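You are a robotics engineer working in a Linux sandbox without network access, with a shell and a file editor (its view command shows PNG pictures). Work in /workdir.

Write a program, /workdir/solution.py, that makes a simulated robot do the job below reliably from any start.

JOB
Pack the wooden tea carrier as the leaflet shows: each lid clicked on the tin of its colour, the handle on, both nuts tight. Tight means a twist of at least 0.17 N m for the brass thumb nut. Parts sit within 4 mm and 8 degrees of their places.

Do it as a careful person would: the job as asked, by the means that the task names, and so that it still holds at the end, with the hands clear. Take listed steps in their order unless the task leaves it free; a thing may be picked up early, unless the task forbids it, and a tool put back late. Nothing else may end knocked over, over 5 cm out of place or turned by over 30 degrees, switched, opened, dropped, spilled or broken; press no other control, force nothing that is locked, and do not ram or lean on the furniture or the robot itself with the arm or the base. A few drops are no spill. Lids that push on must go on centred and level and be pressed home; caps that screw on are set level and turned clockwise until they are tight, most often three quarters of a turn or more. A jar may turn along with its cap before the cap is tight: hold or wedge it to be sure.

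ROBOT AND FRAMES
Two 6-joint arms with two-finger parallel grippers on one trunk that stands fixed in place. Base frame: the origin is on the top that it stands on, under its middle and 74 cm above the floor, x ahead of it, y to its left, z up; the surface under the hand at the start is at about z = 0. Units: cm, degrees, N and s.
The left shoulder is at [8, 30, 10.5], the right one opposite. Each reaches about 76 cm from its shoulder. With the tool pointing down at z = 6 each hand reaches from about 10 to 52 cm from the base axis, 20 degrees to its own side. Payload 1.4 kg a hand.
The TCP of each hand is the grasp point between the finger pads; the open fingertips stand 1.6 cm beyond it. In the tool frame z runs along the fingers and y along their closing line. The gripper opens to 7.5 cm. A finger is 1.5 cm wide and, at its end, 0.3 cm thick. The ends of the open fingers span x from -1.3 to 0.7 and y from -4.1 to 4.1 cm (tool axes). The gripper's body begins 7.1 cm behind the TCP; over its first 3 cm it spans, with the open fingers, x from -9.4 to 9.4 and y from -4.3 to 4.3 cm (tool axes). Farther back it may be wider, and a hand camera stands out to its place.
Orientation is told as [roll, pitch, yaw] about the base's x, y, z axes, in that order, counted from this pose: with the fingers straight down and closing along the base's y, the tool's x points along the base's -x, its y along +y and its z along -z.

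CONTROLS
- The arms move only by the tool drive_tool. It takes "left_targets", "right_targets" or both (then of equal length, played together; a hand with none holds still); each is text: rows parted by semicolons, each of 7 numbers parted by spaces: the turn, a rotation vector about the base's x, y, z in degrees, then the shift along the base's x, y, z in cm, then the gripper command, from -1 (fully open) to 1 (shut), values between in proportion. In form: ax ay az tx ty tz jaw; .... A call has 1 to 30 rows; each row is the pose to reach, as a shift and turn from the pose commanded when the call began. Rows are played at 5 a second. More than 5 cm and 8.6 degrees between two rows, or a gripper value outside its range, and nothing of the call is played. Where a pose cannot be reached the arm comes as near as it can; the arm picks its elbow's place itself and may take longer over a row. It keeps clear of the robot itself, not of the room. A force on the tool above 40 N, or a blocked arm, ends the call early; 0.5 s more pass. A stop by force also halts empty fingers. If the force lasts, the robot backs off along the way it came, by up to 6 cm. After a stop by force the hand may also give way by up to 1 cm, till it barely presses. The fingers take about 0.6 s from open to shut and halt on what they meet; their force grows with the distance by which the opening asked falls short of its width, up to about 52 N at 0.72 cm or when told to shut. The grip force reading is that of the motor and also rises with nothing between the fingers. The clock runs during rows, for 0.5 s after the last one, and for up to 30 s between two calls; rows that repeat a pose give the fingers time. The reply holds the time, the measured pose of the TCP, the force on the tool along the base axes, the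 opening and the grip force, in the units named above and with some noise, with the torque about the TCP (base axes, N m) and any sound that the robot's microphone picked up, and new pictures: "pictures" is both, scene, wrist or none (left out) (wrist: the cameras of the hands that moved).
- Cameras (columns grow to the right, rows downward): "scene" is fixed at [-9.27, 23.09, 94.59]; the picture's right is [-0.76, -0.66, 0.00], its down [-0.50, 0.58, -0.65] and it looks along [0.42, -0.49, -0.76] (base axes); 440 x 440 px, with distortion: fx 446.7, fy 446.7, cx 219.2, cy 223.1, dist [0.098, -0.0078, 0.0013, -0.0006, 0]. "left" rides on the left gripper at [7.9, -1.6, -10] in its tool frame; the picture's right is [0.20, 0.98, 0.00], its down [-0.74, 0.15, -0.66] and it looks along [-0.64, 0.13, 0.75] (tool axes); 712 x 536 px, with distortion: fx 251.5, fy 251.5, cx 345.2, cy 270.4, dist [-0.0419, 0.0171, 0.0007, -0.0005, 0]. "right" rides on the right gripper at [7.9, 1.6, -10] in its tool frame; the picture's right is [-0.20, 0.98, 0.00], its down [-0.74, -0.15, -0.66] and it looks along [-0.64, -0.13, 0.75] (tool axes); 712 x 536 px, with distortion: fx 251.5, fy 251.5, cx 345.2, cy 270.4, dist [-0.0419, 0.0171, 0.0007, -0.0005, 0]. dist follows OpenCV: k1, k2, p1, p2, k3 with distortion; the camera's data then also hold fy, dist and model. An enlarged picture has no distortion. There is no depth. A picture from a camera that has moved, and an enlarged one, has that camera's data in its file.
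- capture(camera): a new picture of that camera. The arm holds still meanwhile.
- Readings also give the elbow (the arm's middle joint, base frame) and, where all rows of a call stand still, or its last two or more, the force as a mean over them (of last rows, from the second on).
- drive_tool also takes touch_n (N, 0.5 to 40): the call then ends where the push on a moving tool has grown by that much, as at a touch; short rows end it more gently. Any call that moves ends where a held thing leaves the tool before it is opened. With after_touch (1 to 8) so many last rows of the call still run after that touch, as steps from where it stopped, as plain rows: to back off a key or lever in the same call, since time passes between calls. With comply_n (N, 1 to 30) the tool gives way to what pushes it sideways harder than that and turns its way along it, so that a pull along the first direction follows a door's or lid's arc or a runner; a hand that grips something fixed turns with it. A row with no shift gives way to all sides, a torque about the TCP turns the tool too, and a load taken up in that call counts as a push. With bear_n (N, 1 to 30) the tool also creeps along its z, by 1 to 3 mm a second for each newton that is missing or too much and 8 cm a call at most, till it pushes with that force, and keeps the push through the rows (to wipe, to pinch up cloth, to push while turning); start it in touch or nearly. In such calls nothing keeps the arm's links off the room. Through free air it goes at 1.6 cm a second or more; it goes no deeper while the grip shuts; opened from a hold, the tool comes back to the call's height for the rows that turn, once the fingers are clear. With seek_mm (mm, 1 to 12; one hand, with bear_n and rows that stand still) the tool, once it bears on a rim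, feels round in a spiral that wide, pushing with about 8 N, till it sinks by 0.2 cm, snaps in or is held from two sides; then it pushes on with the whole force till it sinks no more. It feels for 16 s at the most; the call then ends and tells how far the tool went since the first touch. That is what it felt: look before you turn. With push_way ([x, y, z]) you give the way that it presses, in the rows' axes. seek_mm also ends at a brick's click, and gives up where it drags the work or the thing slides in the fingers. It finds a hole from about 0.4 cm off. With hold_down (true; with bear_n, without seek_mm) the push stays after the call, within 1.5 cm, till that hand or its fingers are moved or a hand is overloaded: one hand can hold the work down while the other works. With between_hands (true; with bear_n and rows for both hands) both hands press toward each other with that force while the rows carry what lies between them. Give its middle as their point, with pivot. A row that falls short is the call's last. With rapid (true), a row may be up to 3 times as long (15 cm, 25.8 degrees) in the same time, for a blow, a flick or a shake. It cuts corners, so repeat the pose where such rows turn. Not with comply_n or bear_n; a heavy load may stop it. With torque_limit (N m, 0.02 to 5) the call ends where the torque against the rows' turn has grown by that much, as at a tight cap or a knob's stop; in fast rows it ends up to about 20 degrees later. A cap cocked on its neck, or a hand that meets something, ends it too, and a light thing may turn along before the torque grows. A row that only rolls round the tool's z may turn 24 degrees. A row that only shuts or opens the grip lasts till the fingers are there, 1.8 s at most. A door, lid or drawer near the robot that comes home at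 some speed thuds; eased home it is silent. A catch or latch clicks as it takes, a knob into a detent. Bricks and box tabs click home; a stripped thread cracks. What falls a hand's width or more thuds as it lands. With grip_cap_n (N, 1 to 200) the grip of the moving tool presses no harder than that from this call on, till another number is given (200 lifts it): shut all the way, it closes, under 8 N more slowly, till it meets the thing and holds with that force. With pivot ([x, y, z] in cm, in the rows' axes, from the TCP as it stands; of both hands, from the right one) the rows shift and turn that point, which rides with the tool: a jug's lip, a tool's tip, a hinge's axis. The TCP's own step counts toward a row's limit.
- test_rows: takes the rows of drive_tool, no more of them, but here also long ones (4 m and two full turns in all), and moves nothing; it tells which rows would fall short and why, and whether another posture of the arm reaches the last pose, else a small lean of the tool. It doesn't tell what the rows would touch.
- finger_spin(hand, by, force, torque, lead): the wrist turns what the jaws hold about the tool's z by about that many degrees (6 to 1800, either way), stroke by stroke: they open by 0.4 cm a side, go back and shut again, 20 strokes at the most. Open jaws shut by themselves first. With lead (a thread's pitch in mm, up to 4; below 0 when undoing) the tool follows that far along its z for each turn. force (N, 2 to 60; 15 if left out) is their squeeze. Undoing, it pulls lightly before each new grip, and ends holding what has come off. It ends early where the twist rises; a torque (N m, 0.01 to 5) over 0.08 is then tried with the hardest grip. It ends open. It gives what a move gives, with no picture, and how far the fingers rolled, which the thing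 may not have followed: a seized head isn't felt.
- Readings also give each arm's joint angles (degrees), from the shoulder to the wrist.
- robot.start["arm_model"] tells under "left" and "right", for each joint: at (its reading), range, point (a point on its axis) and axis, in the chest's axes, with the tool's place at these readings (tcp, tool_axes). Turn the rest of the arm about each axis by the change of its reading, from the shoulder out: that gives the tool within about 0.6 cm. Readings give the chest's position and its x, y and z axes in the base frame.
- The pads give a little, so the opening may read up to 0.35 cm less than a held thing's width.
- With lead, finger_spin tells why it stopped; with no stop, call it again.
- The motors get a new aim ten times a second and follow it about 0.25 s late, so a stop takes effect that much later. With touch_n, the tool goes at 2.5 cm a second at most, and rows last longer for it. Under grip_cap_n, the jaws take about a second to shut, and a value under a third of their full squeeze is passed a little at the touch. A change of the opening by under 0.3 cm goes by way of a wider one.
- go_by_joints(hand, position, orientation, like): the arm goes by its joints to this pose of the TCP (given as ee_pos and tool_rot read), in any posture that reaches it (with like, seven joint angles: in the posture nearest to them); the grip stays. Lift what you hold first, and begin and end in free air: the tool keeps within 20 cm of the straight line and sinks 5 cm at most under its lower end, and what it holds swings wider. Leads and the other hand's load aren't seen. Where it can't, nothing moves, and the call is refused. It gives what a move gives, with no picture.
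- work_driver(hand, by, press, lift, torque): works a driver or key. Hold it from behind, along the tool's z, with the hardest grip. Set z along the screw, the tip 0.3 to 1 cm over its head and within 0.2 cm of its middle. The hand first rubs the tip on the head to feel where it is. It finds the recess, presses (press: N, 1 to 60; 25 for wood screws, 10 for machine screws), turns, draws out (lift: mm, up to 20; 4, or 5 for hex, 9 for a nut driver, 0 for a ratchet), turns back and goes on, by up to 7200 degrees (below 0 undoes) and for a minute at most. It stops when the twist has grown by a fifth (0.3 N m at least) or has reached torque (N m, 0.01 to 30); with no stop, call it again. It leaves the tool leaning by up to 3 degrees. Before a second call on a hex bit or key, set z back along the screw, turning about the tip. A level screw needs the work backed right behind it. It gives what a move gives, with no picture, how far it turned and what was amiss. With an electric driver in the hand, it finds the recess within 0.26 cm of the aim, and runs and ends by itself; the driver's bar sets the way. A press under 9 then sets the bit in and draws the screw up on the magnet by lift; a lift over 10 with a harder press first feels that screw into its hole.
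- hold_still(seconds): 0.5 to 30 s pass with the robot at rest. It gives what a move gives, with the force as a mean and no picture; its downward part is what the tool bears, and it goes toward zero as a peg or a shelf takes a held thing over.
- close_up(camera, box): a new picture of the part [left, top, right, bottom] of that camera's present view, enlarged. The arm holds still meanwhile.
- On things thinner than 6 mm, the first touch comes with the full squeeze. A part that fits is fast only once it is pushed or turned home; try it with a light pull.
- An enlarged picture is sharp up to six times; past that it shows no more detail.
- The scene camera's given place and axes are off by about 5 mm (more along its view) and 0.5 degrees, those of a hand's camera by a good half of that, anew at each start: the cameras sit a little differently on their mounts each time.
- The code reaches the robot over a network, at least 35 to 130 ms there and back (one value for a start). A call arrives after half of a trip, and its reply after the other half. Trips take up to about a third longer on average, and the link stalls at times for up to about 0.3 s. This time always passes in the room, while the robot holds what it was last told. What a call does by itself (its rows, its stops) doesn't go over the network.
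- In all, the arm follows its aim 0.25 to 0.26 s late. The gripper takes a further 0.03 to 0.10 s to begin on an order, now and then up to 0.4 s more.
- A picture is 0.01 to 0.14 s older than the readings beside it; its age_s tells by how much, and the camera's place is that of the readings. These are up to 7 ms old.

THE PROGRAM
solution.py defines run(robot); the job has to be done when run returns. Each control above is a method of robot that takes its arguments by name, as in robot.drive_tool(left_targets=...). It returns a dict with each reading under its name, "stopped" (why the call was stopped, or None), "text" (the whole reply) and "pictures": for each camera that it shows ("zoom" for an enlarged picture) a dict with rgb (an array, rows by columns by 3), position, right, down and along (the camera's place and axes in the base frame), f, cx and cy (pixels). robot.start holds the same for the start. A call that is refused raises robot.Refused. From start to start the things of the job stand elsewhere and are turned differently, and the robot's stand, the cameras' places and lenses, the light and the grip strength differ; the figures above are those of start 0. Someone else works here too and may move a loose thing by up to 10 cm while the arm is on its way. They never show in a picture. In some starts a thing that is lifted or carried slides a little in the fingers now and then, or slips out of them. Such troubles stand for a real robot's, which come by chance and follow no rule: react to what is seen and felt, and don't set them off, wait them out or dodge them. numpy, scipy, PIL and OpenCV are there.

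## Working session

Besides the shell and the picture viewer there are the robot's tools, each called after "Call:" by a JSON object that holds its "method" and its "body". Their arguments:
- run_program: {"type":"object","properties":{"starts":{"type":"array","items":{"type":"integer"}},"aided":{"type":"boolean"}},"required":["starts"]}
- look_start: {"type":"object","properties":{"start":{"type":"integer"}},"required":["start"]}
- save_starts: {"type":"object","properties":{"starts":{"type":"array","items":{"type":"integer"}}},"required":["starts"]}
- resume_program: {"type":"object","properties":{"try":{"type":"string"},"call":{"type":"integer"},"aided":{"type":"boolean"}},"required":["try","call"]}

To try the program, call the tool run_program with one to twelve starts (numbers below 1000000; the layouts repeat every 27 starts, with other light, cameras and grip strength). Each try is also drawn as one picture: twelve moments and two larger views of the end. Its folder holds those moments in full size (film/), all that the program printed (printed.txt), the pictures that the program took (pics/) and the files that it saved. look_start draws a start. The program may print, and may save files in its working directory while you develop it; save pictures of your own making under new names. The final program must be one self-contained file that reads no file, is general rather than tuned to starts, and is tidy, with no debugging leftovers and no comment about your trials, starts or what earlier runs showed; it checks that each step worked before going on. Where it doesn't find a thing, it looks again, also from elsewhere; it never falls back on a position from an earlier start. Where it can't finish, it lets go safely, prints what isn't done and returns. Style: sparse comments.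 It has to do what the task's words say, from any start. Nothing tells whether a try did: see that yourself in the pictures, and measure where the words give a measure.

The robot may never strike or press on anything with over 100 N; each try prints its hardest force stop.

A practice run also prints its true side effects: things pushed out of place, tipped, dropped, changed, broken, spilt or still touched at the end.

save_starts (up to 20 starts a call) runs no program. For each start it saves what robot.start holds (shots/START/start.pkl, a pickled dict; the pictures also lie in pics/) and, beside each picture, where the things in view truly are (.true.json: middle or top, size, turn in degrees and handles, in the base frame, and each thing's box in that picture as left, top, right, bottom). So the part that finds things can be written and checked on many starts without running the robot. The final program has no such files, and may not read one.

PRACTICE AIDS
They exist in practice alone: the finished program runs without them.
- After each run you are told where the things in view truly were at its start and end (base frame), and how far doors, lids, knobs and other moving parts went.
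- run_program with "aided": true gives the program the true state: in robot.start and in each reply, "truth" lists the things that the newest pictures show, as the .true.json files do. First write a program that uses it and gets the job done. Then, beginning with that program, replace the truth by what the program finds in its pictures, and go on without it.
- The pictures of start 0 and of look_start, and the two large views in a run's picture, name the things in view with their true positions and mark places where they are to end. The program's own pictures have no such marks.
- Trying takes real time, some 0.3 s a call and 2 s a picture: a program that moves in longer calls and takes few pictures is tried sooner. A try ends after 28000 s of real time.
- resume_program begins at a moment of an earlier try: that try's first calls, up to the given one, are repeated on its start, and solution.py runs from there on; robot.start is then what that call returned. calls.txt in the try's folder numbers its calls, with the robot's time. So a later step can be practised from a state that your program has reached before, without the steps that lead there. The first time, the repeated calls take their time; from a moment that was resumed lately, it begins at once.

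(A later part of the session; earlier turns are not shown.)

```bash
cd /workdir && cat src/j_job.py
```

```text
# ---------------------------------------------------------------- picking up and setting down

LEANS = (0, 6, 12, 18, 24, 30, 36, 42, 48, -8, -16)
RELEASE_GAP, PICK_GAP, SHUT = 0.35, 0.75, 0.1


class Mover(Looker):
    def plan_pick(self, thing, grip, without=()):
        """The best pose for this grip on the thing: its cost, the pose and the path up from it."""
        picker = self.planner([thing, *without], thing.kind.width + 2 * PICK_GAP)
        picker.load = apply(inverse(grip), thing.shape.skin())
        picker.graze = 1 - gaps_to(apply(thing.place, thing.shape.skin())[None], picker.obstacles, 1.0)[0]
        return picker.choose(spun(thing.place, thing.kind.yaws) @ grip, 1.5)

    def easiest_pick(self, thing, without=()):
        """The best pick for setting the thing down elsewhere; a fallen one is to get upright by it."""
        kind = thing.kind
        if thing.fallen():
            grips = [(release_for(kind, grip)[0], grip) for grip in righting_grips(kind, thing.place)]
        else:
            grips = [(abs(lean) / 24, grip_for(kind, lean, along))
                     for lean in LEANS for along in ((0,) if kind.circle else (-2.8, 0, 2.8))]
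        picks = [(cost, self.plan_pick(thing, grip, without)) for cost, grip in grips]
        if thing.fallen(): note("   righting", np.array([c for c, _ in picks]), np.array([p[0] for _, p in picks]))  #DBG
        return min(picks, key=lambda pick: pick[0] + pick[1][0])[1]

    def plan_put(self, thing, grip, target):
        below = [other for other in self.scene.things if other.seat is not None
                 and other.shape.distance(apply(inverse(self.scene.pose_of(other)), target[:3, 3])) < 0.1]
        putter = self.planner([thing, *below], thing.kind.width + 2 * RELEASE_GAP)
        putter.load = apply(inverse(grip), thing.shape.skin())
        roll = 35 if thing.kind.name == "nut" and target[2, 3] > HOVER / 2 else 113
        return putter.choose(spun(target, thing.kind.yaws) @ grip, thing.kind.rim, roll)

    def fetch(self, thing, seat):
        """Picks the thing up in a grip that also suits its seat, by way of a better spot on the table if need be."""
        kind, target = thing.kind, self.scene.cal.carrier @ seat
        puts = {lean: self.plan_put(thing, grip_for(kind, lean), target)[0] + abs(lean) / 12
                for lean in (LEANS if kind.leans else (0,))}
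        if not np.isfinite(min(puts.values())):
            raise Mishap(f"the place of the {thing.name} can't be reached")
        staged = False
        for _ in range(7):
            easiest = self.easiest_pick(thing)
            if easiest[2] is None and (self.unblock(thing) or self.shove(thing)):
                continue
            if not thing.fallen():
                picks = {lean: self.plan_pick(thing, grip_for(kind, lean)) for lean in puts}
                lean = min(puts, key=lambda lean: picks[lean][0] + puts[lean])
                note("fetch", thing.name, "picks", np.array([p[0] for p in picks.values()]), "puts", np.array(list(puts.values())), lean, round(easiest[0], 2))  #DBG
                if staged or picks[lean][0] + puts[lean] < easiest[0] + min(puts.values()) + 3:
                    return self.pick(thing, picks[lean])
                staged = True
            self.pick(thing, easiest)
            self.set_down()
        raise Mishap(f"the {thing.name} doesn't get upright")

    def unblock(self, thing):
        """Sets aside a neighbour that keeps the hand from the thing."""
        for other in sorted(self.scene.loose(), key=lambda other: norm(other.place[:2, 3] - thing.place[:2, 3]))[1:5]:
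            if self.easiest_pick(thing, [other])[2] is not None and self.set_aside(other):
                return True
        return False

    def plan_shove(self, thing):
        """Where the shut fingertips go down to push the thing toward more room, the path up from there and the push."""
        skin, ways, planner = apply(thing.place, thing.shape.skin()), ring(24), self.planner([thing], SHUT)
        foot = np.r_[skin.mean(0)[:2], skin[:, 2].min() + 0.45]
        tips = foot + ways * (((skin - foot) @ ways.T).min(0)[:, None] - 1.2)
        room = np.array([gaps_to(skin + step * ways[:, None], planner.obstacles) for step in range(6)])
        cost = 6 - room[-1] - gaps_to(skin + 5 * ways[:, None], planner.clutter)
        way, yaw, lean = (a.ravel() for a in np.meshgrid(range(len(ways)), range(0, 360, 15), (0, 15, 30)))
        T, pushes = hand_pose(tips[way], yaw, lean) @ pose(-FINGER[0, 0] * Z), 6 * ways[way]
        ok = (room.min(0) > min(room[0, 0], 1) - 0.1)[way]
        for share in (0.3, 0.6, 1):
            if ok.any():
                q, reached = planner.solve(shifted(T[ok], share * pushes[ok]))
                ok[ok] = reached & (planner.clearance(q) > 0.3)
        _, start, path = self.planner(width=SHUT).choose(T[ok], 1.5, bias=cost[way[ok]])
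        note("shove", thing.name, ok.sum(), _, path if path is None else path[0].round())  #DBG
        return start, path, None if path is None else pushes[(T == start).all((1, 2)).argmax()]

    def shove(self, thing):
        """Pushes a thing that no grip reaches out into the open, and finds it again."""
        (start, path, push), before = self.plan_shove(thing), thing.place
        if path is None:
            return False
        self.travel(path[-1])
        self.locate(thing)
        self.arm.open(SHUT)
        self.descend(path, start[2, 3] + 3)
        start = shifted(start, (thing.place - before)[:3, 3])
        if self.creep(start, 8):
            self.creep(shifted(start, push), 10, 0.5)
            self.arm.step(-push / 6)
        thing.lose(self.arm.tool[:2, 3])
        self.withdraw([])
        self.arm.open(FULL_OPENING)
        if not self.find(thing):
            raise Mishap(f"the {thing.name} wasn't found")
        return True

    def set_aside(self, thing, keep_clear=()):
        plan = self.easiest_pick(thing)
        if plan[2] is not None:
            keep_clear = [(thing.shape, thing.place), *keep_clear]
            self.pick(thing, plan)
            self.set_down(keep_clear)
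        return plan[2] is not None

    def descend(self, path, height):
        heights = forward(path, self.scene.cal.errors)[:, 2, 3]
        self.move((path[heights >= min(height, heights[-1])][::-1], SLOW))

    def close_on(self, T, pad, width, force):
        """Takes the open fingers the last bit of the way to T and shuts them; tells whether they hold that width."""
        if not self.creep(shifted(T, 0.3 * Z), 10):
            return False
        self.arm.settle(T, pad[None], 0.1)
        self.arm.shut(force)
        note("   shut", self.arm.width, self.arm.reply["right_grip_force"], difference(self.arm.tool, T))  #DBG
        if abs(self.arm.width - width + 0.15) > 0.5:
            self.arm.open(width + 2 * PICK_GAP)
            return False
        return True

    def pick(self, thing, plan):
        kind, (_, T, path) = thing.kind, plan
        if path is None:
            thing.doubt()
            raise Mishap(f"the {thing.name} can't be reached")
        grip = inverse(thing.place) @ T
        note("pick", thing.name, thing.place[:2, 3], "cost", round(_, 2), "q", path[0].round(), path[-1].round())  #DBG
        self.arm.jaw = jaw_for(kind.width + 2 * PICK_GAP)
        self.travel(path[-1])
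        self.locate(thing)
        self.descend(path, apply(thing.place, thing.shape.skin())[:, 2].max() + 2.8)
        self.locate(thing)
        if not self.close_on(thing.place @ grip, kind.pad, kind.width, kind.force):
            thing.doubt()
            raise Mishap(f"the {thing.name} wasn't gripped")
        grip = inverse(self.arm.tool) @ thing.place
        self.held, self.grip = thing, shifted(grip, -apply(grip, grip_for(kind, 0)[:3, 3])[1] * Y)

    def tool_for(self, target):
        """The tool's pose that has the held thing at the target with the least turn."""
        now = self.arm.tool @ self.grip
        R = aligning(now[:3, 2], target[:3, 2]) @ now[:3, :3]
        if not self.held.kind.circle:
            R = turn(2, (heading(target[:3, 0]) - heading(R[:, 0]) + 90) % 180 - 90) @ R
        return pose(target[:3, 3], R) @ inverse(self.grip)

    def height_over(self, target):
        return (self.arm.tool @ self.grip - target)[2, 3]

    def approach(self, target, height):
        """Brings the held thing to about this height above the target."""
        thing = self.held
        for look in (True, False):
            cost, T, path = self.plan_put(thing, inverse(self.grip), target())
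            if path is None:
                raise Mishap(f"the {thing.name} can't be put in place in this grip")
            note("put", thing.name, "cost", round(cost, 2), "q", path[0].round(), path[-1].round())  #DBG
            if look or abs(path[-1] - self.arm.q).max() > 4:
                self.travel(path[-1])
            if look:
                view = self.arm.look()
                self.track_grip(view)
                if self.track_carrier(view) is None:
                    self.find_carrier()
        self.descend(path, T[2, 3] + height)

    def free_spot(self, thing, rest, keep_clear):
        """A roomy place on the table that the arm reaches well; a thing laid on its side is to point at the arm."""
        places = np.array(list(itertools.product(range(22, 46, 3), range(-85, 60, 6), range(0, 360, 15))), float)
        places = places[thing.shape is not BAR or abs(np.sin(np.radians(places[:, 2]))) < 0.8].reshape(-1, 3)
        radius, azimuth, yaw = places.T
        spots = pose(ARM_AXIS * [1, 1, 0] + radius[:, None] * (turn(2, azimuth) @ X), turn(2, azimuth + yaw)) @ rest
        obstacles = [*self.scene.obstacles([thing]), *self.scene.clutter, *keep_clear]
        room = gaps_to(apply(spots, thing.shape.skin()[::3]), obstacles, 6.0)
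        cost = norm(spots[:, :2, 3] - self.arm.tool[:2, 3]) / 60 + abs(radius - 28) / 10 - room
        cost += 1.5 * np.cos(np.radians(yaw)) * (tilt(rest) > 85)
        planner, tools = self.planner(width=thing.kind.width + 2 * RELEASE_GAP), spots @ inverse(self.grip)
        best = np.argsort(cost)
        best = best[((room > 1.5) & planner.solve(tools)[1])[best]][:200]
        _, T, path = planner.choose(tools[best], thing.kind.rim, bias=cost[best] - cost.min())
        note("set down", round(tilt(rest)), rest[:3, 3], len(best), round(_, 2))  #DBG
        if path is None:
            raise Mishap(f"there is no room to set the {thing.name} down")
        return T @ self.grip

    def set_down(self, keep_clear=()):
        thing = self.held
        rest = release_for(thing.kind, inverse(self.grip))[1]
        spot = self.free_spot(thing, rest, keep_clear)
        self.approach(lambda: spot, 2.0)
        self.track_grip(self.arm.look())
        self.move((self.arm.line(self.tool_for(shifted(spot, 1.2 * Z))), SLOW))
        self.creep(self.tool_for(shifted(spot, -0.3 * Z)), 6, 0.4)
        T = self.arm.tool @ self.grip
        thing.place = carrier_pose([*T[:2, 3], heading(T[:3, 0])])
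        self.held = None
        if tilt(rest):
            thing.lose(T[:2, 3])
        self.withdraw([thing])
        if thing.place is None and not self.find(thing):
            raise Mishap(f"the {thing.name} wasn't found")

    def withdraw(self, without):
        if self.arm.jaw == 1:
            self.arm.open(self.arm.width + 0.15 + 2 * RELEASE_GAP)
        self.move((self.way_up(self.planner(without)), SLOW))


# ---------------------------------------------------------------- the job

AIMS = np.r_[np.zeros((3, 3)), 0.07 * ring(4), 0.14 * ring(6)]
TIGHT, SNUG = 0.36, 0.27  # N m as read; joint friction may make up about 0.08 of it
NEAREST_POCKET = 12.0


def is_tight(twists):
    """One firm reading will do, or many lesser ones: then the fingers slide on the nut."""
    return any(twist > TIGHT for twist in twists) or sum(twist > SNUG for twist in twists) >= 10


class Job(Mover):
    def make_room(self):
        """Turns the carrier a little outward if a pocket is too near the arm, and frees the handle if it lies close by."""
        scene = self.scene

        def nearest(T):
            return norm(apply(T, np.c_[CARRIER.pockets[:, :2], np.zeros(len(CARRIER.pockets))])[:, :2] - ARM_AXIS[:2]).min()

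        near, far = sorted((T[:3, 3] for _, T in posts(scene.cal.carrier)), key=lambda post: norm(post - ARM_AXIS))
        if nearest(scene.cal.carrier) < NEAREST_POCKET:
            angle = min(np.arange(-12, 12.1), key=lambda a: abs(nearest(turned_about(scene.cal.carrier, far, turn(2, a))) - 13.5))
            goal = [(CARRIER, turned_about(scene.cal.carrier, far, turn(2, angle)))]
            for thing in scene.loose():
                if gaps_to(apply(thing.place, thing.shape.skin())[None], goal)[0] < 1.2:
                    self.set_aside(thing, goal)
            self.drag(near, far, angle)
        for bar in scene.of("handle"):
            middle = apply(bar.place, np.outer([-5, 0, 5], X) + Z) if bar.place is not None else None
            if middle is not None and gaps_to(middle[None], [(CARRIER, scene.cal.carrier)], 6)[0] < 5:
                self.set_aside(bar)

    def drag(self, post, pivot, angle):
        """Slides the empty carrier round the pivot by one of its posts."""
        arm, width = self.arm, 2 * POST.radius
        planner = self.planner(width=width + 3)
        planner.obstacles = [(shape, T) for shape, T in planner.obstacles if shape is not POST or norm(T[:3, 3] - post) > 1]
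        _, T, path = planner.choose(hand_pose(post + 8 * Z, np.arange(0, 360, 7.5)), 1.5, roll=100)
        if path is None:
            raise Mishap("the carrier can't be reached")
        note("drag", post, angle, path[0].round(), path[-1].round())  #DBG
        arm.jaw = jaw_for(width + 3)
        self.travel(path[-1])
        self.track_carrier(arm.look())
        self.descend(path, 9.5)
        if not self.close_on(T, np.zeros(3), width, 20):
            raise Mishap("the post wasn't gripped")
        self.move((arm.joints(turned_about(arm.tool, pivot, turn(2, np.linspace(0, angle, 6)[1:]))), 0.4))
        T = turned_about(self.scene.cal.carrier, pivot, turn(2, angle))
        self.scene.cal = self.scene.cal.moved([*T[:2, 3], heading(T[:3, 0])])
        arm.open(width + 3)
        self.move((arm.line(shifted(arm.tool, (HOVER - arm.tool[2, 3]) * Z)), SLOW))
        self.find_carrier()

    def sight(self, seat):
        """The seat's pose as seen now, together with the held thing."""
        view = self.arm.look()
        if not self.track_grip(view):
            raise Mishap(f"the {self.held.name} isn't seen in the fingers")
        carrier = self.track_carrier(view)
        if carrier is None:
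            raise Mishap("the carrier isn't where it was")
        return carrier @ seat

    def aims(self, seat, bias=0):
        """Holds the thing just above its seat, again and again with a slightly different aim."""
        kind = self.held.kind
        self.approach(lambda: self.scene.cal.carrier @ seat, kind.rim + 0.8)
        planned = self.grip
        for offset in AIMS:
            target = self.sight(seat)
            if norm(difference(self.grip, planned)[3:]) > 8:
                raise Mishap(f"the {self.held.name} has swung in the fingers")
            points = apply(self.grip, np.zeros((1, 3)) if kind.circle else np.outer([-POST_X, POST_X], X))
            self.arm.settle(shifted(self.tool_for(target), offset + bias + (kind.rim + 0.2) * Z), points, 0.05)
            yield target
        raise Mishap(f"the {self.held.name} didn't go into place")

    def lower(self, target, floor, stride, until):
        """Lowers the held thing in short steps, at most to this height over the target; returns the way commanded."""
        start = asked = self.height_over(target)
        while asked > floor + 0.01 and not until(self.height_over(target) - asked):
            drop = min(stride, asked - floor)
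            self.lift(-drop, 0.4)
            asked -= drop
            note("   lower", round(asked, 2), (self.arm.tool @ self.grip - target)[:3, 3], self.arm.force)  #DBG
        return start - asked

    def insert(self, seat):
        """Lowers the thing into its seat. Where it catches, it pushes the hand the way to aim next."""
        arm, bias = self.arm, np.zeros(3)
        depth = 0.75 if self.held.kind.circle else 0.3  # from this height it slides home by its own weight
        for target in self.aims(seat, bias):
            start = arm.tool[:2, 3]
            drop = self.lower(target, 0.05, 0.4, lambda lag: lag > 0.3 or arm.force[2] > 7 or norm(arm.tool[:2, 3] - start) > 0.25)
            pushed = arm.tool[:2, 3] - start
            if norm(pushed) > 0.2 and self.height_over(target) > 0.4:
                bias[:2] += 0.1 * unit(pushed)
            elif self.height_over(target) < depth:
                target = self.sight(seat)
                note("   inserted", (arm.tool @ self.grip - target)[:3, 3], round(tilt(arm.tool @ self.grip), 1))  #DBG
                if self.height_over(target) < depth + 0.1 and tilt(arm.tool @ self.grip) < MOST_EASE + 2:
                    return
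            self.lift(drop)

    def cap(self, seat):
        arm = self.arm
        arm.snapped = False
        for target in self.aims(seat):
            drop = self.lower(target, 0.3, 0.55, lambda lag: lag > 0.3)
            drop += self.lower(target, -0.6, 0.2, lambda lag: arm.snapped or arm.force[2] > 18)
            if arm.snapped:
                self.lift(-0.15)
                return self.lift(0.3)
            self.lift(drop)

    def start_nut(self, seat):
        """Sets the nut on its stud and turns it until a light pull finds it held."""
        arm = self.arm
        for target in self.aims(seat):
            drop = self.lower(target, 0.55, 0.4, lambda lag: False)
            drop += self.lower(target, 0.0, 0.15, lambda lag: arm.force[2] > 4 or lag > 0.25)
            self.move((arm.swing((arm.tool @ self.grip)[:3, 3], -60), CARRY))
            height = self.height_over(target)
            self.lift(0.45)
            note("   pull", round(height, 2), round(self.height_over(target) - height, 2), arm.force)  #DBG
            if self.height_over(target) - height < 0.2 and arm.force[2] < -3:
                return self.lift(-0.3)
            self.move((arm.swing((arm.tool @ self.grip)[:3, 3], 60), CARRY))
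            self.lift(drop - 0.45)

    def tighten(self, nut):
        """Turns the started nut down, stroke by stroke, until it bears the twist."""
        arm, kind, twists = self.arm, nut.kind, []
        turns = 0  #DBG
        grip = shifted(grip_for(kind, 0), 0.2 * Z)
        for _ in range(16):
            arm.open(kind.width + 1.1)
            self.move(([arm.q, *arm.swing(self.scene.pose_of(nut)[:3, 3], 260)], FAST))
            self.track_carrier(arm.look())
            target = self.scene.pose_of(nut)
            yaw = heading((inverse(target) @ arm.tool @ inverse(grip))[:3, 0])
            arm.settle(spun(target, yaw) @ grip, kind.pad[None], 0.08)
            arm.shut(kind.force)
            if abs(arm.width - kind.width + 0.15) > 0.4:
                raise Mishap("the nut wasn't gripped")
            start = arm.tool  #DBG
            self.stroke(target[:3, 3], twists)
            turns += (heading(start[:3, 0]) - heading(arm.tool[:3, 0]) + 20) % 360 / 360 - 20 / 360  #DBG
            note("   stroke", round(turns, 2), apply(arm.tool, kind.pad) - target[:3, 3], arm.force, arm.torque, arm.width)  #DBG
            if is_tight(twists):
                return
        raise Mishap("the nut doesn't get tight")

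    def stroke(self, centre, twists):
        """Turns the nut as far as the wrist goes; once it resists, in small steps whose twist is noted."""
        arm = self.arm
        for _ in range(40):
            resists = arm.stopped or arm.torque[2] > 0.14
            path = arm.swing(centre, -3, 114) if resists else arm.swing(centre, -260)
            if len(path) < (1 if resists else 3) or is_tight(twists) or norm(arm.tool[:2, 3] - centre[:2]) > 0.55:
                break
            if resists:
                self.move((path, 1.0), rest=3)
                twists.append(arm.torque[2])
                note("      twist", arm.q[5].round(), arm.torque, arm.force, arm.width, arm.tool[:2, 3] - centre[:2])  #DBG
            else:
                self.move((path, CARRY), torque_limit=0.12)

    def place(self, thing, seat):
        if thing.seat is None:
            self.fetch(thing, seat)
            {"lid": self.cap, "nut": self.start_nut}.get(thing.kind.name, self.insert)(seat)
            thing.place, thing.seat, self.held = None, seat, None
        if thing.kind.name == "nut":
            self.tighten(thing)
        self.withdraw([thing])
        if not self.seated(thing):
            raise Mishap(f"the {thing.name} doesn't sit in its place")
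        thing.done = True

    def recover(self, thing):
        """After a mishap: frees the hand and makes sure where the thing is."""
        if self.held:
            self.set_down()
        self.withdraw([thing])
        if thing and thing.seat is not None:
            seat, T = thing.seat, self.scene.pose_of(thing)
            thing.lose(T[:2, 3])
            fastened = thing.kind.name in ("lid", "nut")
            if not self.find(thing) or (fastened and norm(thing.place[:3, 3] - T[:3, 3]) < 1.5):
                thing.place, thing.seat = None, seat

    def next_step(self, kind):
        """The thing and seat of this kind to do next: what has fallen first, then tight seats near the arm, and near things."""
        scene = self.scene

        def cost(step):
            thing, seat = step
            astray = thing.place is None or thing.place[2, 3] > 0.3
            near = -12 if astray else norm(thing.place[:2, 3] - ARM_AXIS[:2]) / 10
            return norm((scene.cal.carrier @ seat)[:2, 3] - ARM_AXIS[:2]) + near + 5 * thing.mishaps

        return min(((t, seat) for t in scene.of(kind) if not t.done for seat in scene.free_seats(t)), key=cost, default=None)

    def attempt(self, action, thing=None):
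        """Runs one step on an up-to-date scene; after a mishap it recovers and returns False."""
        for count in range(4):
            try:
                if count:
                    self.recover(thing)
                    return False
                for lost in self.scene.missing():
                    if not self.find(lost):
                        lost.mishaps += 2
                        raise Mishap(f"the {lost.name} wasn't found")
                action()
                return True
            except Mishap as mishap:
                print(mishap)
                note("MISHAP", mishap)  #DBG
        raise Mishap("the hand can't get free")

    def pack(self):
        any(self.attempt(self.make_room) for _ in range(4))
        for kind in ("infuser", "glass", "tin", "lid", "handle", "nut"):
            while step := self.next_step(kind):
                checkpoint(self)  #DBG
                step[0].mishaps += not self.attempt(lambda: self.place(*step), step[0])
                if max(thing.mishaps for thing in self.scene.things) > 6:
                    raise Mishap("too many tries have failed")
        checkpoint(self)  #DBG

    def retire(self):
        """Lets go of whatever is still held, once it rests on something, and raises the hand clear."""
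        if self.held:
            self.creep(shifted(self.arm.tool, -(self.arm.tool @ self.grip)[2, 3] * Z), 6)
            self.held = None
        self.withdraw([])
        next(self.views_from(looks_at(self.scene.cal.carrier[:2, 3])), None)


def run(robot):
    job = Job(robot)
    for steps in ((job.survey, job.pack), (job.retire,)):
        try:
            for step in steps:
                step()
        except Exception as trouble:
            print(trouble)
            note(__import__("traceback").format_exc())  #DBG
    left = [thing.name for thing in job.scene.things if not thing.done]
    print("not done: " + ", ".join(left) if left else "the carrier is packed")
```

```bash
cd /workdir && cat src/i_job.py && cat src/h_arm.py
```

```text
# ---------------------------------------------------------------- getting about and looking

FAST, CARRY, SLOW = 3.8, 2.8, 1.6
NEAR_LOOKS = [(azimuth, -20, 104, 86, 90, 0) for azimuth in (-95, -60, -25, 12, 50)]
FAR_LOOKS = [(azimuth, 10, 68, 86, 90, 0) for azimuth in (35, 5, -25, -55)]
HIGH_LOOKS = [(-50, 15, 64, 86, 55, 100), (-10, 12, 68, 86, 60, 100), (25, 12, 68, 86, 70, 105),
              (25, 12, 68, 86, 120, -100), (-15, 12, 68, 86, 115, -105), (-50, 12, 68, 86, 115, -105)]
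MORE_LOOKS = [(azimuth, -5, 86, 86, 90, 0) for azimuth in (40, 15, -10, -40, -70, -100)]


def looks_at(place):
    """Raised postures from which the hand camera sees this place on the table from different sides."""
    azimuth, radius = heading(place - ARM_AXIS[:2]), norm(place - ARM_AXIS[:2])
    for swing, q5, q6, back in ((0, 90, 0, 12), (-25, 70, -75, 2), (25, 110, 75, 2), (12, 90, 0, 20), (-12, 90, 0, 4)):
        q2 = np.interp(radius - back, (8, 20, 30, 42), (-36, -14, 6, 26))
        yield np.clip(azimuth + swing, -100, 55), q2, 81 - q2, 86, q5, q6


class Looker:
    """Moves the hand safely and keeps the scene up to date. The grip is the held thing's pose in the tool's frame."""

    def __init__(self, robot):
        self.scene = Scene()
        self.arm = Arm(robot, self.scene)
        self.held, self.grip = None, None

    def planner(self, without=(), width=None):
        load = apply(self.grip, self.held.shape.skin()) if self.held else np.zeros((0, 3))
        return Planner(self.scene, self.arm, [self.held, *without], width or self.arm.width, load)

    def move(self, *legs, **options):
        self.arm.follow(*legs, **options)
        if self.held and self.arm.width < self.held.kind.width - 1.6:
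            thing, self.held = self.held, None
            thing.lose(self.arm.tool[:2, 3])
            raise Mishap(f"the {thing.name} slipped out")
        if self.arm.stopped and not {"touch_n", "torque_limit"} & set(options):
            raise Mishap(f"the arm was stopped ({self.arm.stopped})")

    def lift(self, height, pace=0.5):
        self.move((self.arm.line(shifted(self.arm.tool, height * Z)), pace), rest=0)

    def creep(self, T, touch, step=1.0):
        """Moves straight to T unless something is in the way. Friction alone may stop the arm, so it tries again."""
        for _ in range(6):
            before = self.arm.read[:3, 3]
            self.move((self.arm.line(T), step), touch_n=touch)
            if not self.arm.stopped:
                return True
            if norm(self.arm.read[:3, 3] - before) < 0.08:
                if touch > 11:
                    break
                touch += 4
        return False

    def way_up(self, planner):
        tool = self.arm.tool
        if tool[2, 3] > HOVER - 1:
            return self.arm.q[None]
        path = planner.rise(tool)[0]
        return self.arm.line(shifted(tool, (HOVER - tool[2, 3]) * Z)) if path is None else path[1:]

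    def travel(self, q):
        """Goes up to the cruising height, then over to q."""
        planner = self.planner()
        up = self.way_up(planner)
        path, gap = planner.cross(up[-1], np.array(q, float))
        note("   cross gap", round(gap, 2))  #DBG
        if gap < min(0.5, planner.clearance(up[-1:])[0] - 0.1):
            raise Mishap("the way isn't clear")
        self.move((up, SLOW), (path[1:], CARRY if self.held else FAST))

    def views_from(self, postures):
        for q in postures:
            if self.planner().clearance(np.array([q], float))[0] > 2.5:
                self.travel(q)
                yield self.arm.look()

    def survey(self):
        """Looks over the table, calibrates the arm on the carrier and finds the things."""
        arm, scene = self.arm, self.scene
        self.move(([arm.q + [0, -3, -14, (86 - arm.q[3]) / 2, 0, 0]], SLOW))
        views, cal = [], None
        for postures in (NEAR_LOOKS + FAR_LOOKS, MORE_LOOKS):
            for q in postures:
                self.move(([q], FAST))
                views.append(arm.look())
            cal, leaflet = calibrate(views), None
            if cal and (leaflet := find_leaflets([view.place(cal.errors) for view in views[2:]])):
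                break
        if not leaflet:
            raise Mishap(f"the {'leaflet' if cal else 'carrier'} wasn't found")
        scene.cal, scene.walls = cal, [(leaflet, pose())]
        for view in self.views_from(HIGH_LOOKS):
            views.append(view)
            self.track_carrier(view)
        scene.walls = [(find_leaflets([view.place(cal.errors) for view in views][2:]) or leaflet, pose())]
        scene.search(views)
        if scene.missing():
            views += self.views_from(MORE_LOOKS)
            scene.search(views)
        scene.bound(views)
        note("survey", scene.cal.state, leaflet.point, leaflet.normal, np.array(scene.walls[0][0].openings).ravel(), len(views), [t.name for t in scene.missing()])  #DBG

    def in_front(self, view):
        return self.scene.parts([self.held]) + ([(self.held.shape, view.tool @ self.grip)] if self.held else [])

    def track_carrier(self, view):
        """The carrier's pose as this view has it, or None if it isn't there; it also improves the calibration."""
        cal = self.scene.cal
        cal.loosen(0.03, 0.05)
        fit = cal.match(view, self.in_front(view))
        note("   carrier", view.number, round(fit.support, 2), fit.count, difference(fit.pose, cal.carrier), np.sqrt(np.diag(fit.cov)))  #DBG
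        if fit.support < 0.55 or fit.count < 50:
            return None if fit.support < 0.4 and fit.expected > 70 else cal.carrier
        relative = inverse(view.camera) @ fit.pose
        cal.learn(view, fit)
        return view.place(cal.errors).camera @ relative

    def find_carrier(self):
        """Finds the carrier anew after it has been moved."""
        scene, views = self.scene, []
        known, last = scene.cal, scene.cal.state[-3:]
        for view in self.views_from(looks_at(last[:2])):
            views.append(view)
            guess = guess_board(views, CARRIER, dark_wood)
            guess[2] = last[2] + (guess[2] - last[2] + 90) % 180 - 90
            for place in (last, guess):
                scene.cal = known.moved(place)
                fit = scene.cal.match(view, self.in_front(view), seeds=8)
                note("   refind", view.number, place, round(fit.support, 2), fit.count, difference(fit.pose, scene.cal.carrier))  #DBG
                if fit.support > 0.7 and fit.count > 120:
                    return scene.cal.learn(view, fit)
                scene.cal = known
        raise Mishap("the carrier wasn't found")

    def locate(self, thing):
        """Looks where a loose thing is now, and whether its neighbours still stand where they did."""
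        scene = self.scene
        for _ in range(2):
            view, T = self.arm.look(), thing.place
            if share_seen(view, thing.shape, T, scene.blockers([thing])) <= 0.4:
                return
            for _ in range(3):
                before = T
                support, T, _, vote = examine([view], thing.kind, T, scene.blockers([thing]))
                note("   locate", view.number, thing.name, round(support, 2), difference(T, thing.place), "vote", round(vote, 2))  #DBG
                if norm(difference(T, before)[:2]) < 0.15:
                    break
            if support > 0.4:
                thing.place = T
                if vote < -0.2 and thing.last is not None:
                    thing.place = thing.shape.reversed(T)
                    raise Mishap(f"the {thing.name} is the other way round")
                break
        gone = [] if support > 0.4 else [thing]
        for other in scene.loose():
            blockers = scene.solids([other]) + [(CARRIER, scene.cal.carrier)]
            if (not gone and 0 < norm(other.place[:2, 3] - thing.place[:2, 3]) < 20
                    and share_seen(view, other.shape, other.place, blockers) > 0.9):
                support = examine([view], other.kind, other.place, blockers, 0.5)[0]
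                note("      near", other.name, round(support, 2))  #DBG
                gone += [other] * bool(support < 0.25)
        for other in gone:
            other.doubt() if other.fallen() else other.lose(other.place[:2, 3])
            raise Mishap(f"the {other.name} isn't where it was")

    def track_grip(self, view):
        """Measures how the held thing sits in the fingers; it may have slid or swung."""
        thing, axes = self.held, np.kron(np.eye(2), view.tool[:3, :3])
        cov = axes @ spread(0.25, 0.12, 0.25, 0.7, 2.5, 0.01 if thing.kind.circle else 1) @ axes.T
        blockers = [(CARRIER, self.scene.cal.carrier)] + posts(self.scene.cal.carrier)

        def fit_from(swing, slide):
            T = view.tool @ shifted(turned_about(self.grip, thing.kind.pad, turn(1, swing)), slide)
            lever = np.eye(6)
            lever[:3, 3:] = np.radians(np.cross(np.eye(3), T[:3, 3] - apply(view.tool, thing.kind.pad))).T
            return Fit([view], thing.shape, T, lever @ cov @ lever.T, 0.4, blockers)

        fit = fit_from(0, 0)
        note("   grip", view.number, round(fit.support, 2), fit.count, axes.T @ difference(fit.pose, view.tool @ self.grip))  #DBG
        if fit.support < 0.75:
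            slides = [0.55 * np.array([x, 0, z]) for x in (-1.5, 0, 1.5) for z in range(-1, 5)]
            swings = range(-12, 13, 6) if fit.support > 0.5 else range(-42, 43, 7)
            best = max((fit_from(swing, slide) for swing in swings for slide in slides), key=lambda other: other.support)
            note("   regrip", round(best.support, 2), best.count, axes.T @ difference(best.pose, view.tool @ self.grip))  #DBG
            if best.support > fit.support + 0.1 and (fit.support < 0.6 or best.count > fit.count + 12):
                fit = best
        if fit.support > 0.45:
            self.grip = inverse(view.tool) @ fit.pose
        return fit.support > 0.45

    def find(self, thing):
        """Looks for a lost thing, first around where it was last known to be, then all over the table."""
        sweeps = [(postures, TABLE) for postures in (MORE_LOOKS[3:], MORE_LOOKS[:3], FAR_LOOKS, NEAR_LOOKS, HIGH_LOOKS)]
        if thing.last is not None:
            near = list(looks_at(thing.last))
            sweeps[:0] = [(postures, (thing.last - 18, thing.last + 18)) for postures in (near[:3], near[2:])]
        best = (0.35, None)
        for postures, area in sweeps:
            if best[0] < 0.58 and len(views := list(self.views_from(postures))) > 1:
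                best = max([best, *self.scene.search_fallen(views, thing, area)], key=lambda find: find[0])
        if best[1] is not None:
            self.scene.found(thing, best[1])
        return best[1] is not None

    def seated(self, thing):
        """Whether the thing is seen in its seat, from where the hand is or from elsewhere."""
        scene = self.scene
        for view in itertools.chain([self.arm.look()], self.views_from(looks_at(scene.pose_of(thing)[:2, 3]))):
            carrier = self.track_carrier(view)
            T = (scene.cal.carrier if carrier is None else carrier) @ thing.seat
            blockers = scene.solids([thing]) + [(CARRIER, scene.cal.carrier)]
            fit = Fit([view], thing.shape, T, spread(.15, .15, .3, 1.5, 1.5, .3), 0.3, blockers)
            note("   seated", view.number, round(fit.support, 2), fit.count, difference(fit.pose, T))  #DBG
            if fit.support > 0.5 and fit.count > 25 and abs(fit.pose - T)[:3, 3].max() < 0.33 and tilt(fit.pose) < 4:
                return True
        return False


# ---------------------------------------------------------------- moving

class Mishap(Exception):
    """A step went wrong and may be tried again."""


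def jaw_for(width):
    return 1 - 2 * min(width / FULL_OPENING, 1)


def rows_for(poses, origin, jaw):
    steps = [difference(T, origin) for T in poses]
    return ";".join(" ".join(f"{x:.3f}" for x in (*step[3:], *step[:3], jaw)) for step in steps)


class Arm:
    def __init__(self, robot, scene):
        self.robot, self.scene = robot, scene
        model = robot.start["arm_model"]["right"]
        tool = pose(np.add(model["tcp"], robot.start["chest position"]), np.transpose(model["tool_axes"]))
        self.mount = inverse(tool) @ camera_pose(robot.start["pictures"]["right"])
        self.jaw, self.snapped = -1.0, False
        self.take(robot.start)

    def take(self, reply):
        R = Rotation.from_euler("xyz", reply["right_tool_rot"], degrees=True).as_matrix()
        self.read = pose(reply["right_ee_pos"], R @ DOWN)
        self.q = nominal_joints(self.read)
        self.width, self.stopped = reply["right_grip_width"], reply.get("stopped")
        self.force, self.torque = np.array(reply["right_force"]), np.array(reply["right_wrist_torque"])
        self.snapped |= "snap" in reply.get("text", "")
        self.reply = reply  #DBG

    @property
    def tool(self):
        return forward(self.q, self.scene.cal.errors)

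    def joints(self, T):
        errors = self.scene.cal.errors
        return np.clip(joints_for(eased(T, errors)[0], errors), JOINT_LOW, JOINT_HIGH)

    def drive(self, poses, **options):
        """Plays poses of the readings' frame; each is sent as a step from where the tool is read to be."""
        origin = self.read
        for part in np.array_split(poses, (len(poses) + 29) // 30):
            self.take(self.robot.drive_tool(right_targets=rows_for(part, origin, self.jaw), **options))
            if self.stopped:
                break
            origin = part[-1]

    def reaches(self, path, width):
        """Whether the controller would let the hand down along this path, with a little to spare."""
        poses = forward(np.r_[np.linspace(self.q, path[0], 5)[1:], path[::-4][::-1]])
        poses = shifted(poses, 0.3 * unit(ARM_AXIS - poses[:, :3, 3]))
        return "body" not in self.robot.test_rows(right_targets=rows_for(poses, self.read, jaw_for(width)))["text"]

    def follow(self, *legs, rest=1, **options):
        """Moves through legs of (joint path, cm a row), easing into and out of each."""
        poses, q = [], self.q
        for path, step in legs:
            path = np.vstack([q, path])
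            knots = np.arange(len(path))
            fine = np.linspace(0, knots[-1], 8 * len(path) + 30)
            Q = np.array([np.interp(fine, knots, column) for column in path.T]).T
            T = forward(Q)
            turns = norm(rotvec(T[1:, :3, :3] @ np.swapaxes(T[:-1, :3, :3], 1, 2)))
            along = np.r_[0, np.cumsum(np.maximum(norm(np.diff(T[:, :3, 3], axis=0)), turns / 2.1) + 1e-9)]
            count = int(1.3 * along[-1] / step) + 1
            pace = np.minimum(1, np.minimum(np.arange(count) + 1, count - np.arange(count)) / 2.5)
            while along[-1] * pace.max() / pace.sum() > step:
                pace = np.insert(pace, len(pace) // 2, pace.max())
            marks = along[-1] * np.cumsum(pace) / pace.sum()
            poses += list(forward(np.array([np.interp(marks, along, column) for column in Q.T]).T))
            q = path[-1]
        self.drive(poses + poses[-1:] * rest, **options)

    def line(self, T):
        """The joint path of a straight move to T."""
        now = self.tool
        gap = difference(T, now)
        return self.joints(np.array([nudged(now, gap * s) for s in np.linspace(0, 1, int(norm(gap[:3])) + 2)[1:]]))

    def swing(self, centre, angle, roll=103):
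        """The joint path that turns the tool about the upright through centre, as far as the wrist rolls."""
        angles = np.linspace(0, angle, int(abs(angle) / 4) + 2)[1:]
        q = self.joints(shifted(turned_about(self.tool, centre, turn(2, angles)), THREAD * angles[:, None] / 360 * Z))
        return q[np.logical_and.accumulate(-np.sign(angle) * q[:, 5] < roll)]

    def step(self, shift, pace=1.0):
        self.follow((self.line(shifted(self.tool, shift)), pace), rest=0)

    def settle(self, T, points, tolerance):
        """Nudges the tool to T until the points that ride with it are in place; the joints stick and slip."""
        goal = forward(self.joints(T), self.scene.cal.errors)
        T = shifted(goal, (apply(T, points) - apply(goal, points)).mean(0))
        for _ in range(7):
            gaps = apply(T, points) - apply(self.tool, points)
            gap = gaps.mean(0)
            note("      settle", gap, round(norm(difference(T, self.tool)[3:]), 1))  #DBG
            if norm(difference(T, self.tool)[3:]) > 0.7 or norm((gaps - gap)[:, :2]).max() > tolerance:
                self.follow((self.line(T), 1.0), rest=0)
            elif norm(gap[:2]) > tolerance or abs(gap[2]) > 0.1:
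                self.step(gap)
            else:
                break
            if self.stopped or norm(self.force) > 12:
                break

    def open(self, width):
        self.jaw = jaw_for(width)
        self.drive([self.read])

    def shut(self, force):
        self.jaw = 1.0
        self.drive([self.read], grip_cap_n=force)

    def look(self):
        picture = self.robot.capture(camera="right")["pictures"]["right"]
        return View(picture, self.mount, self.width).place(self.scene.cal.errors)
```

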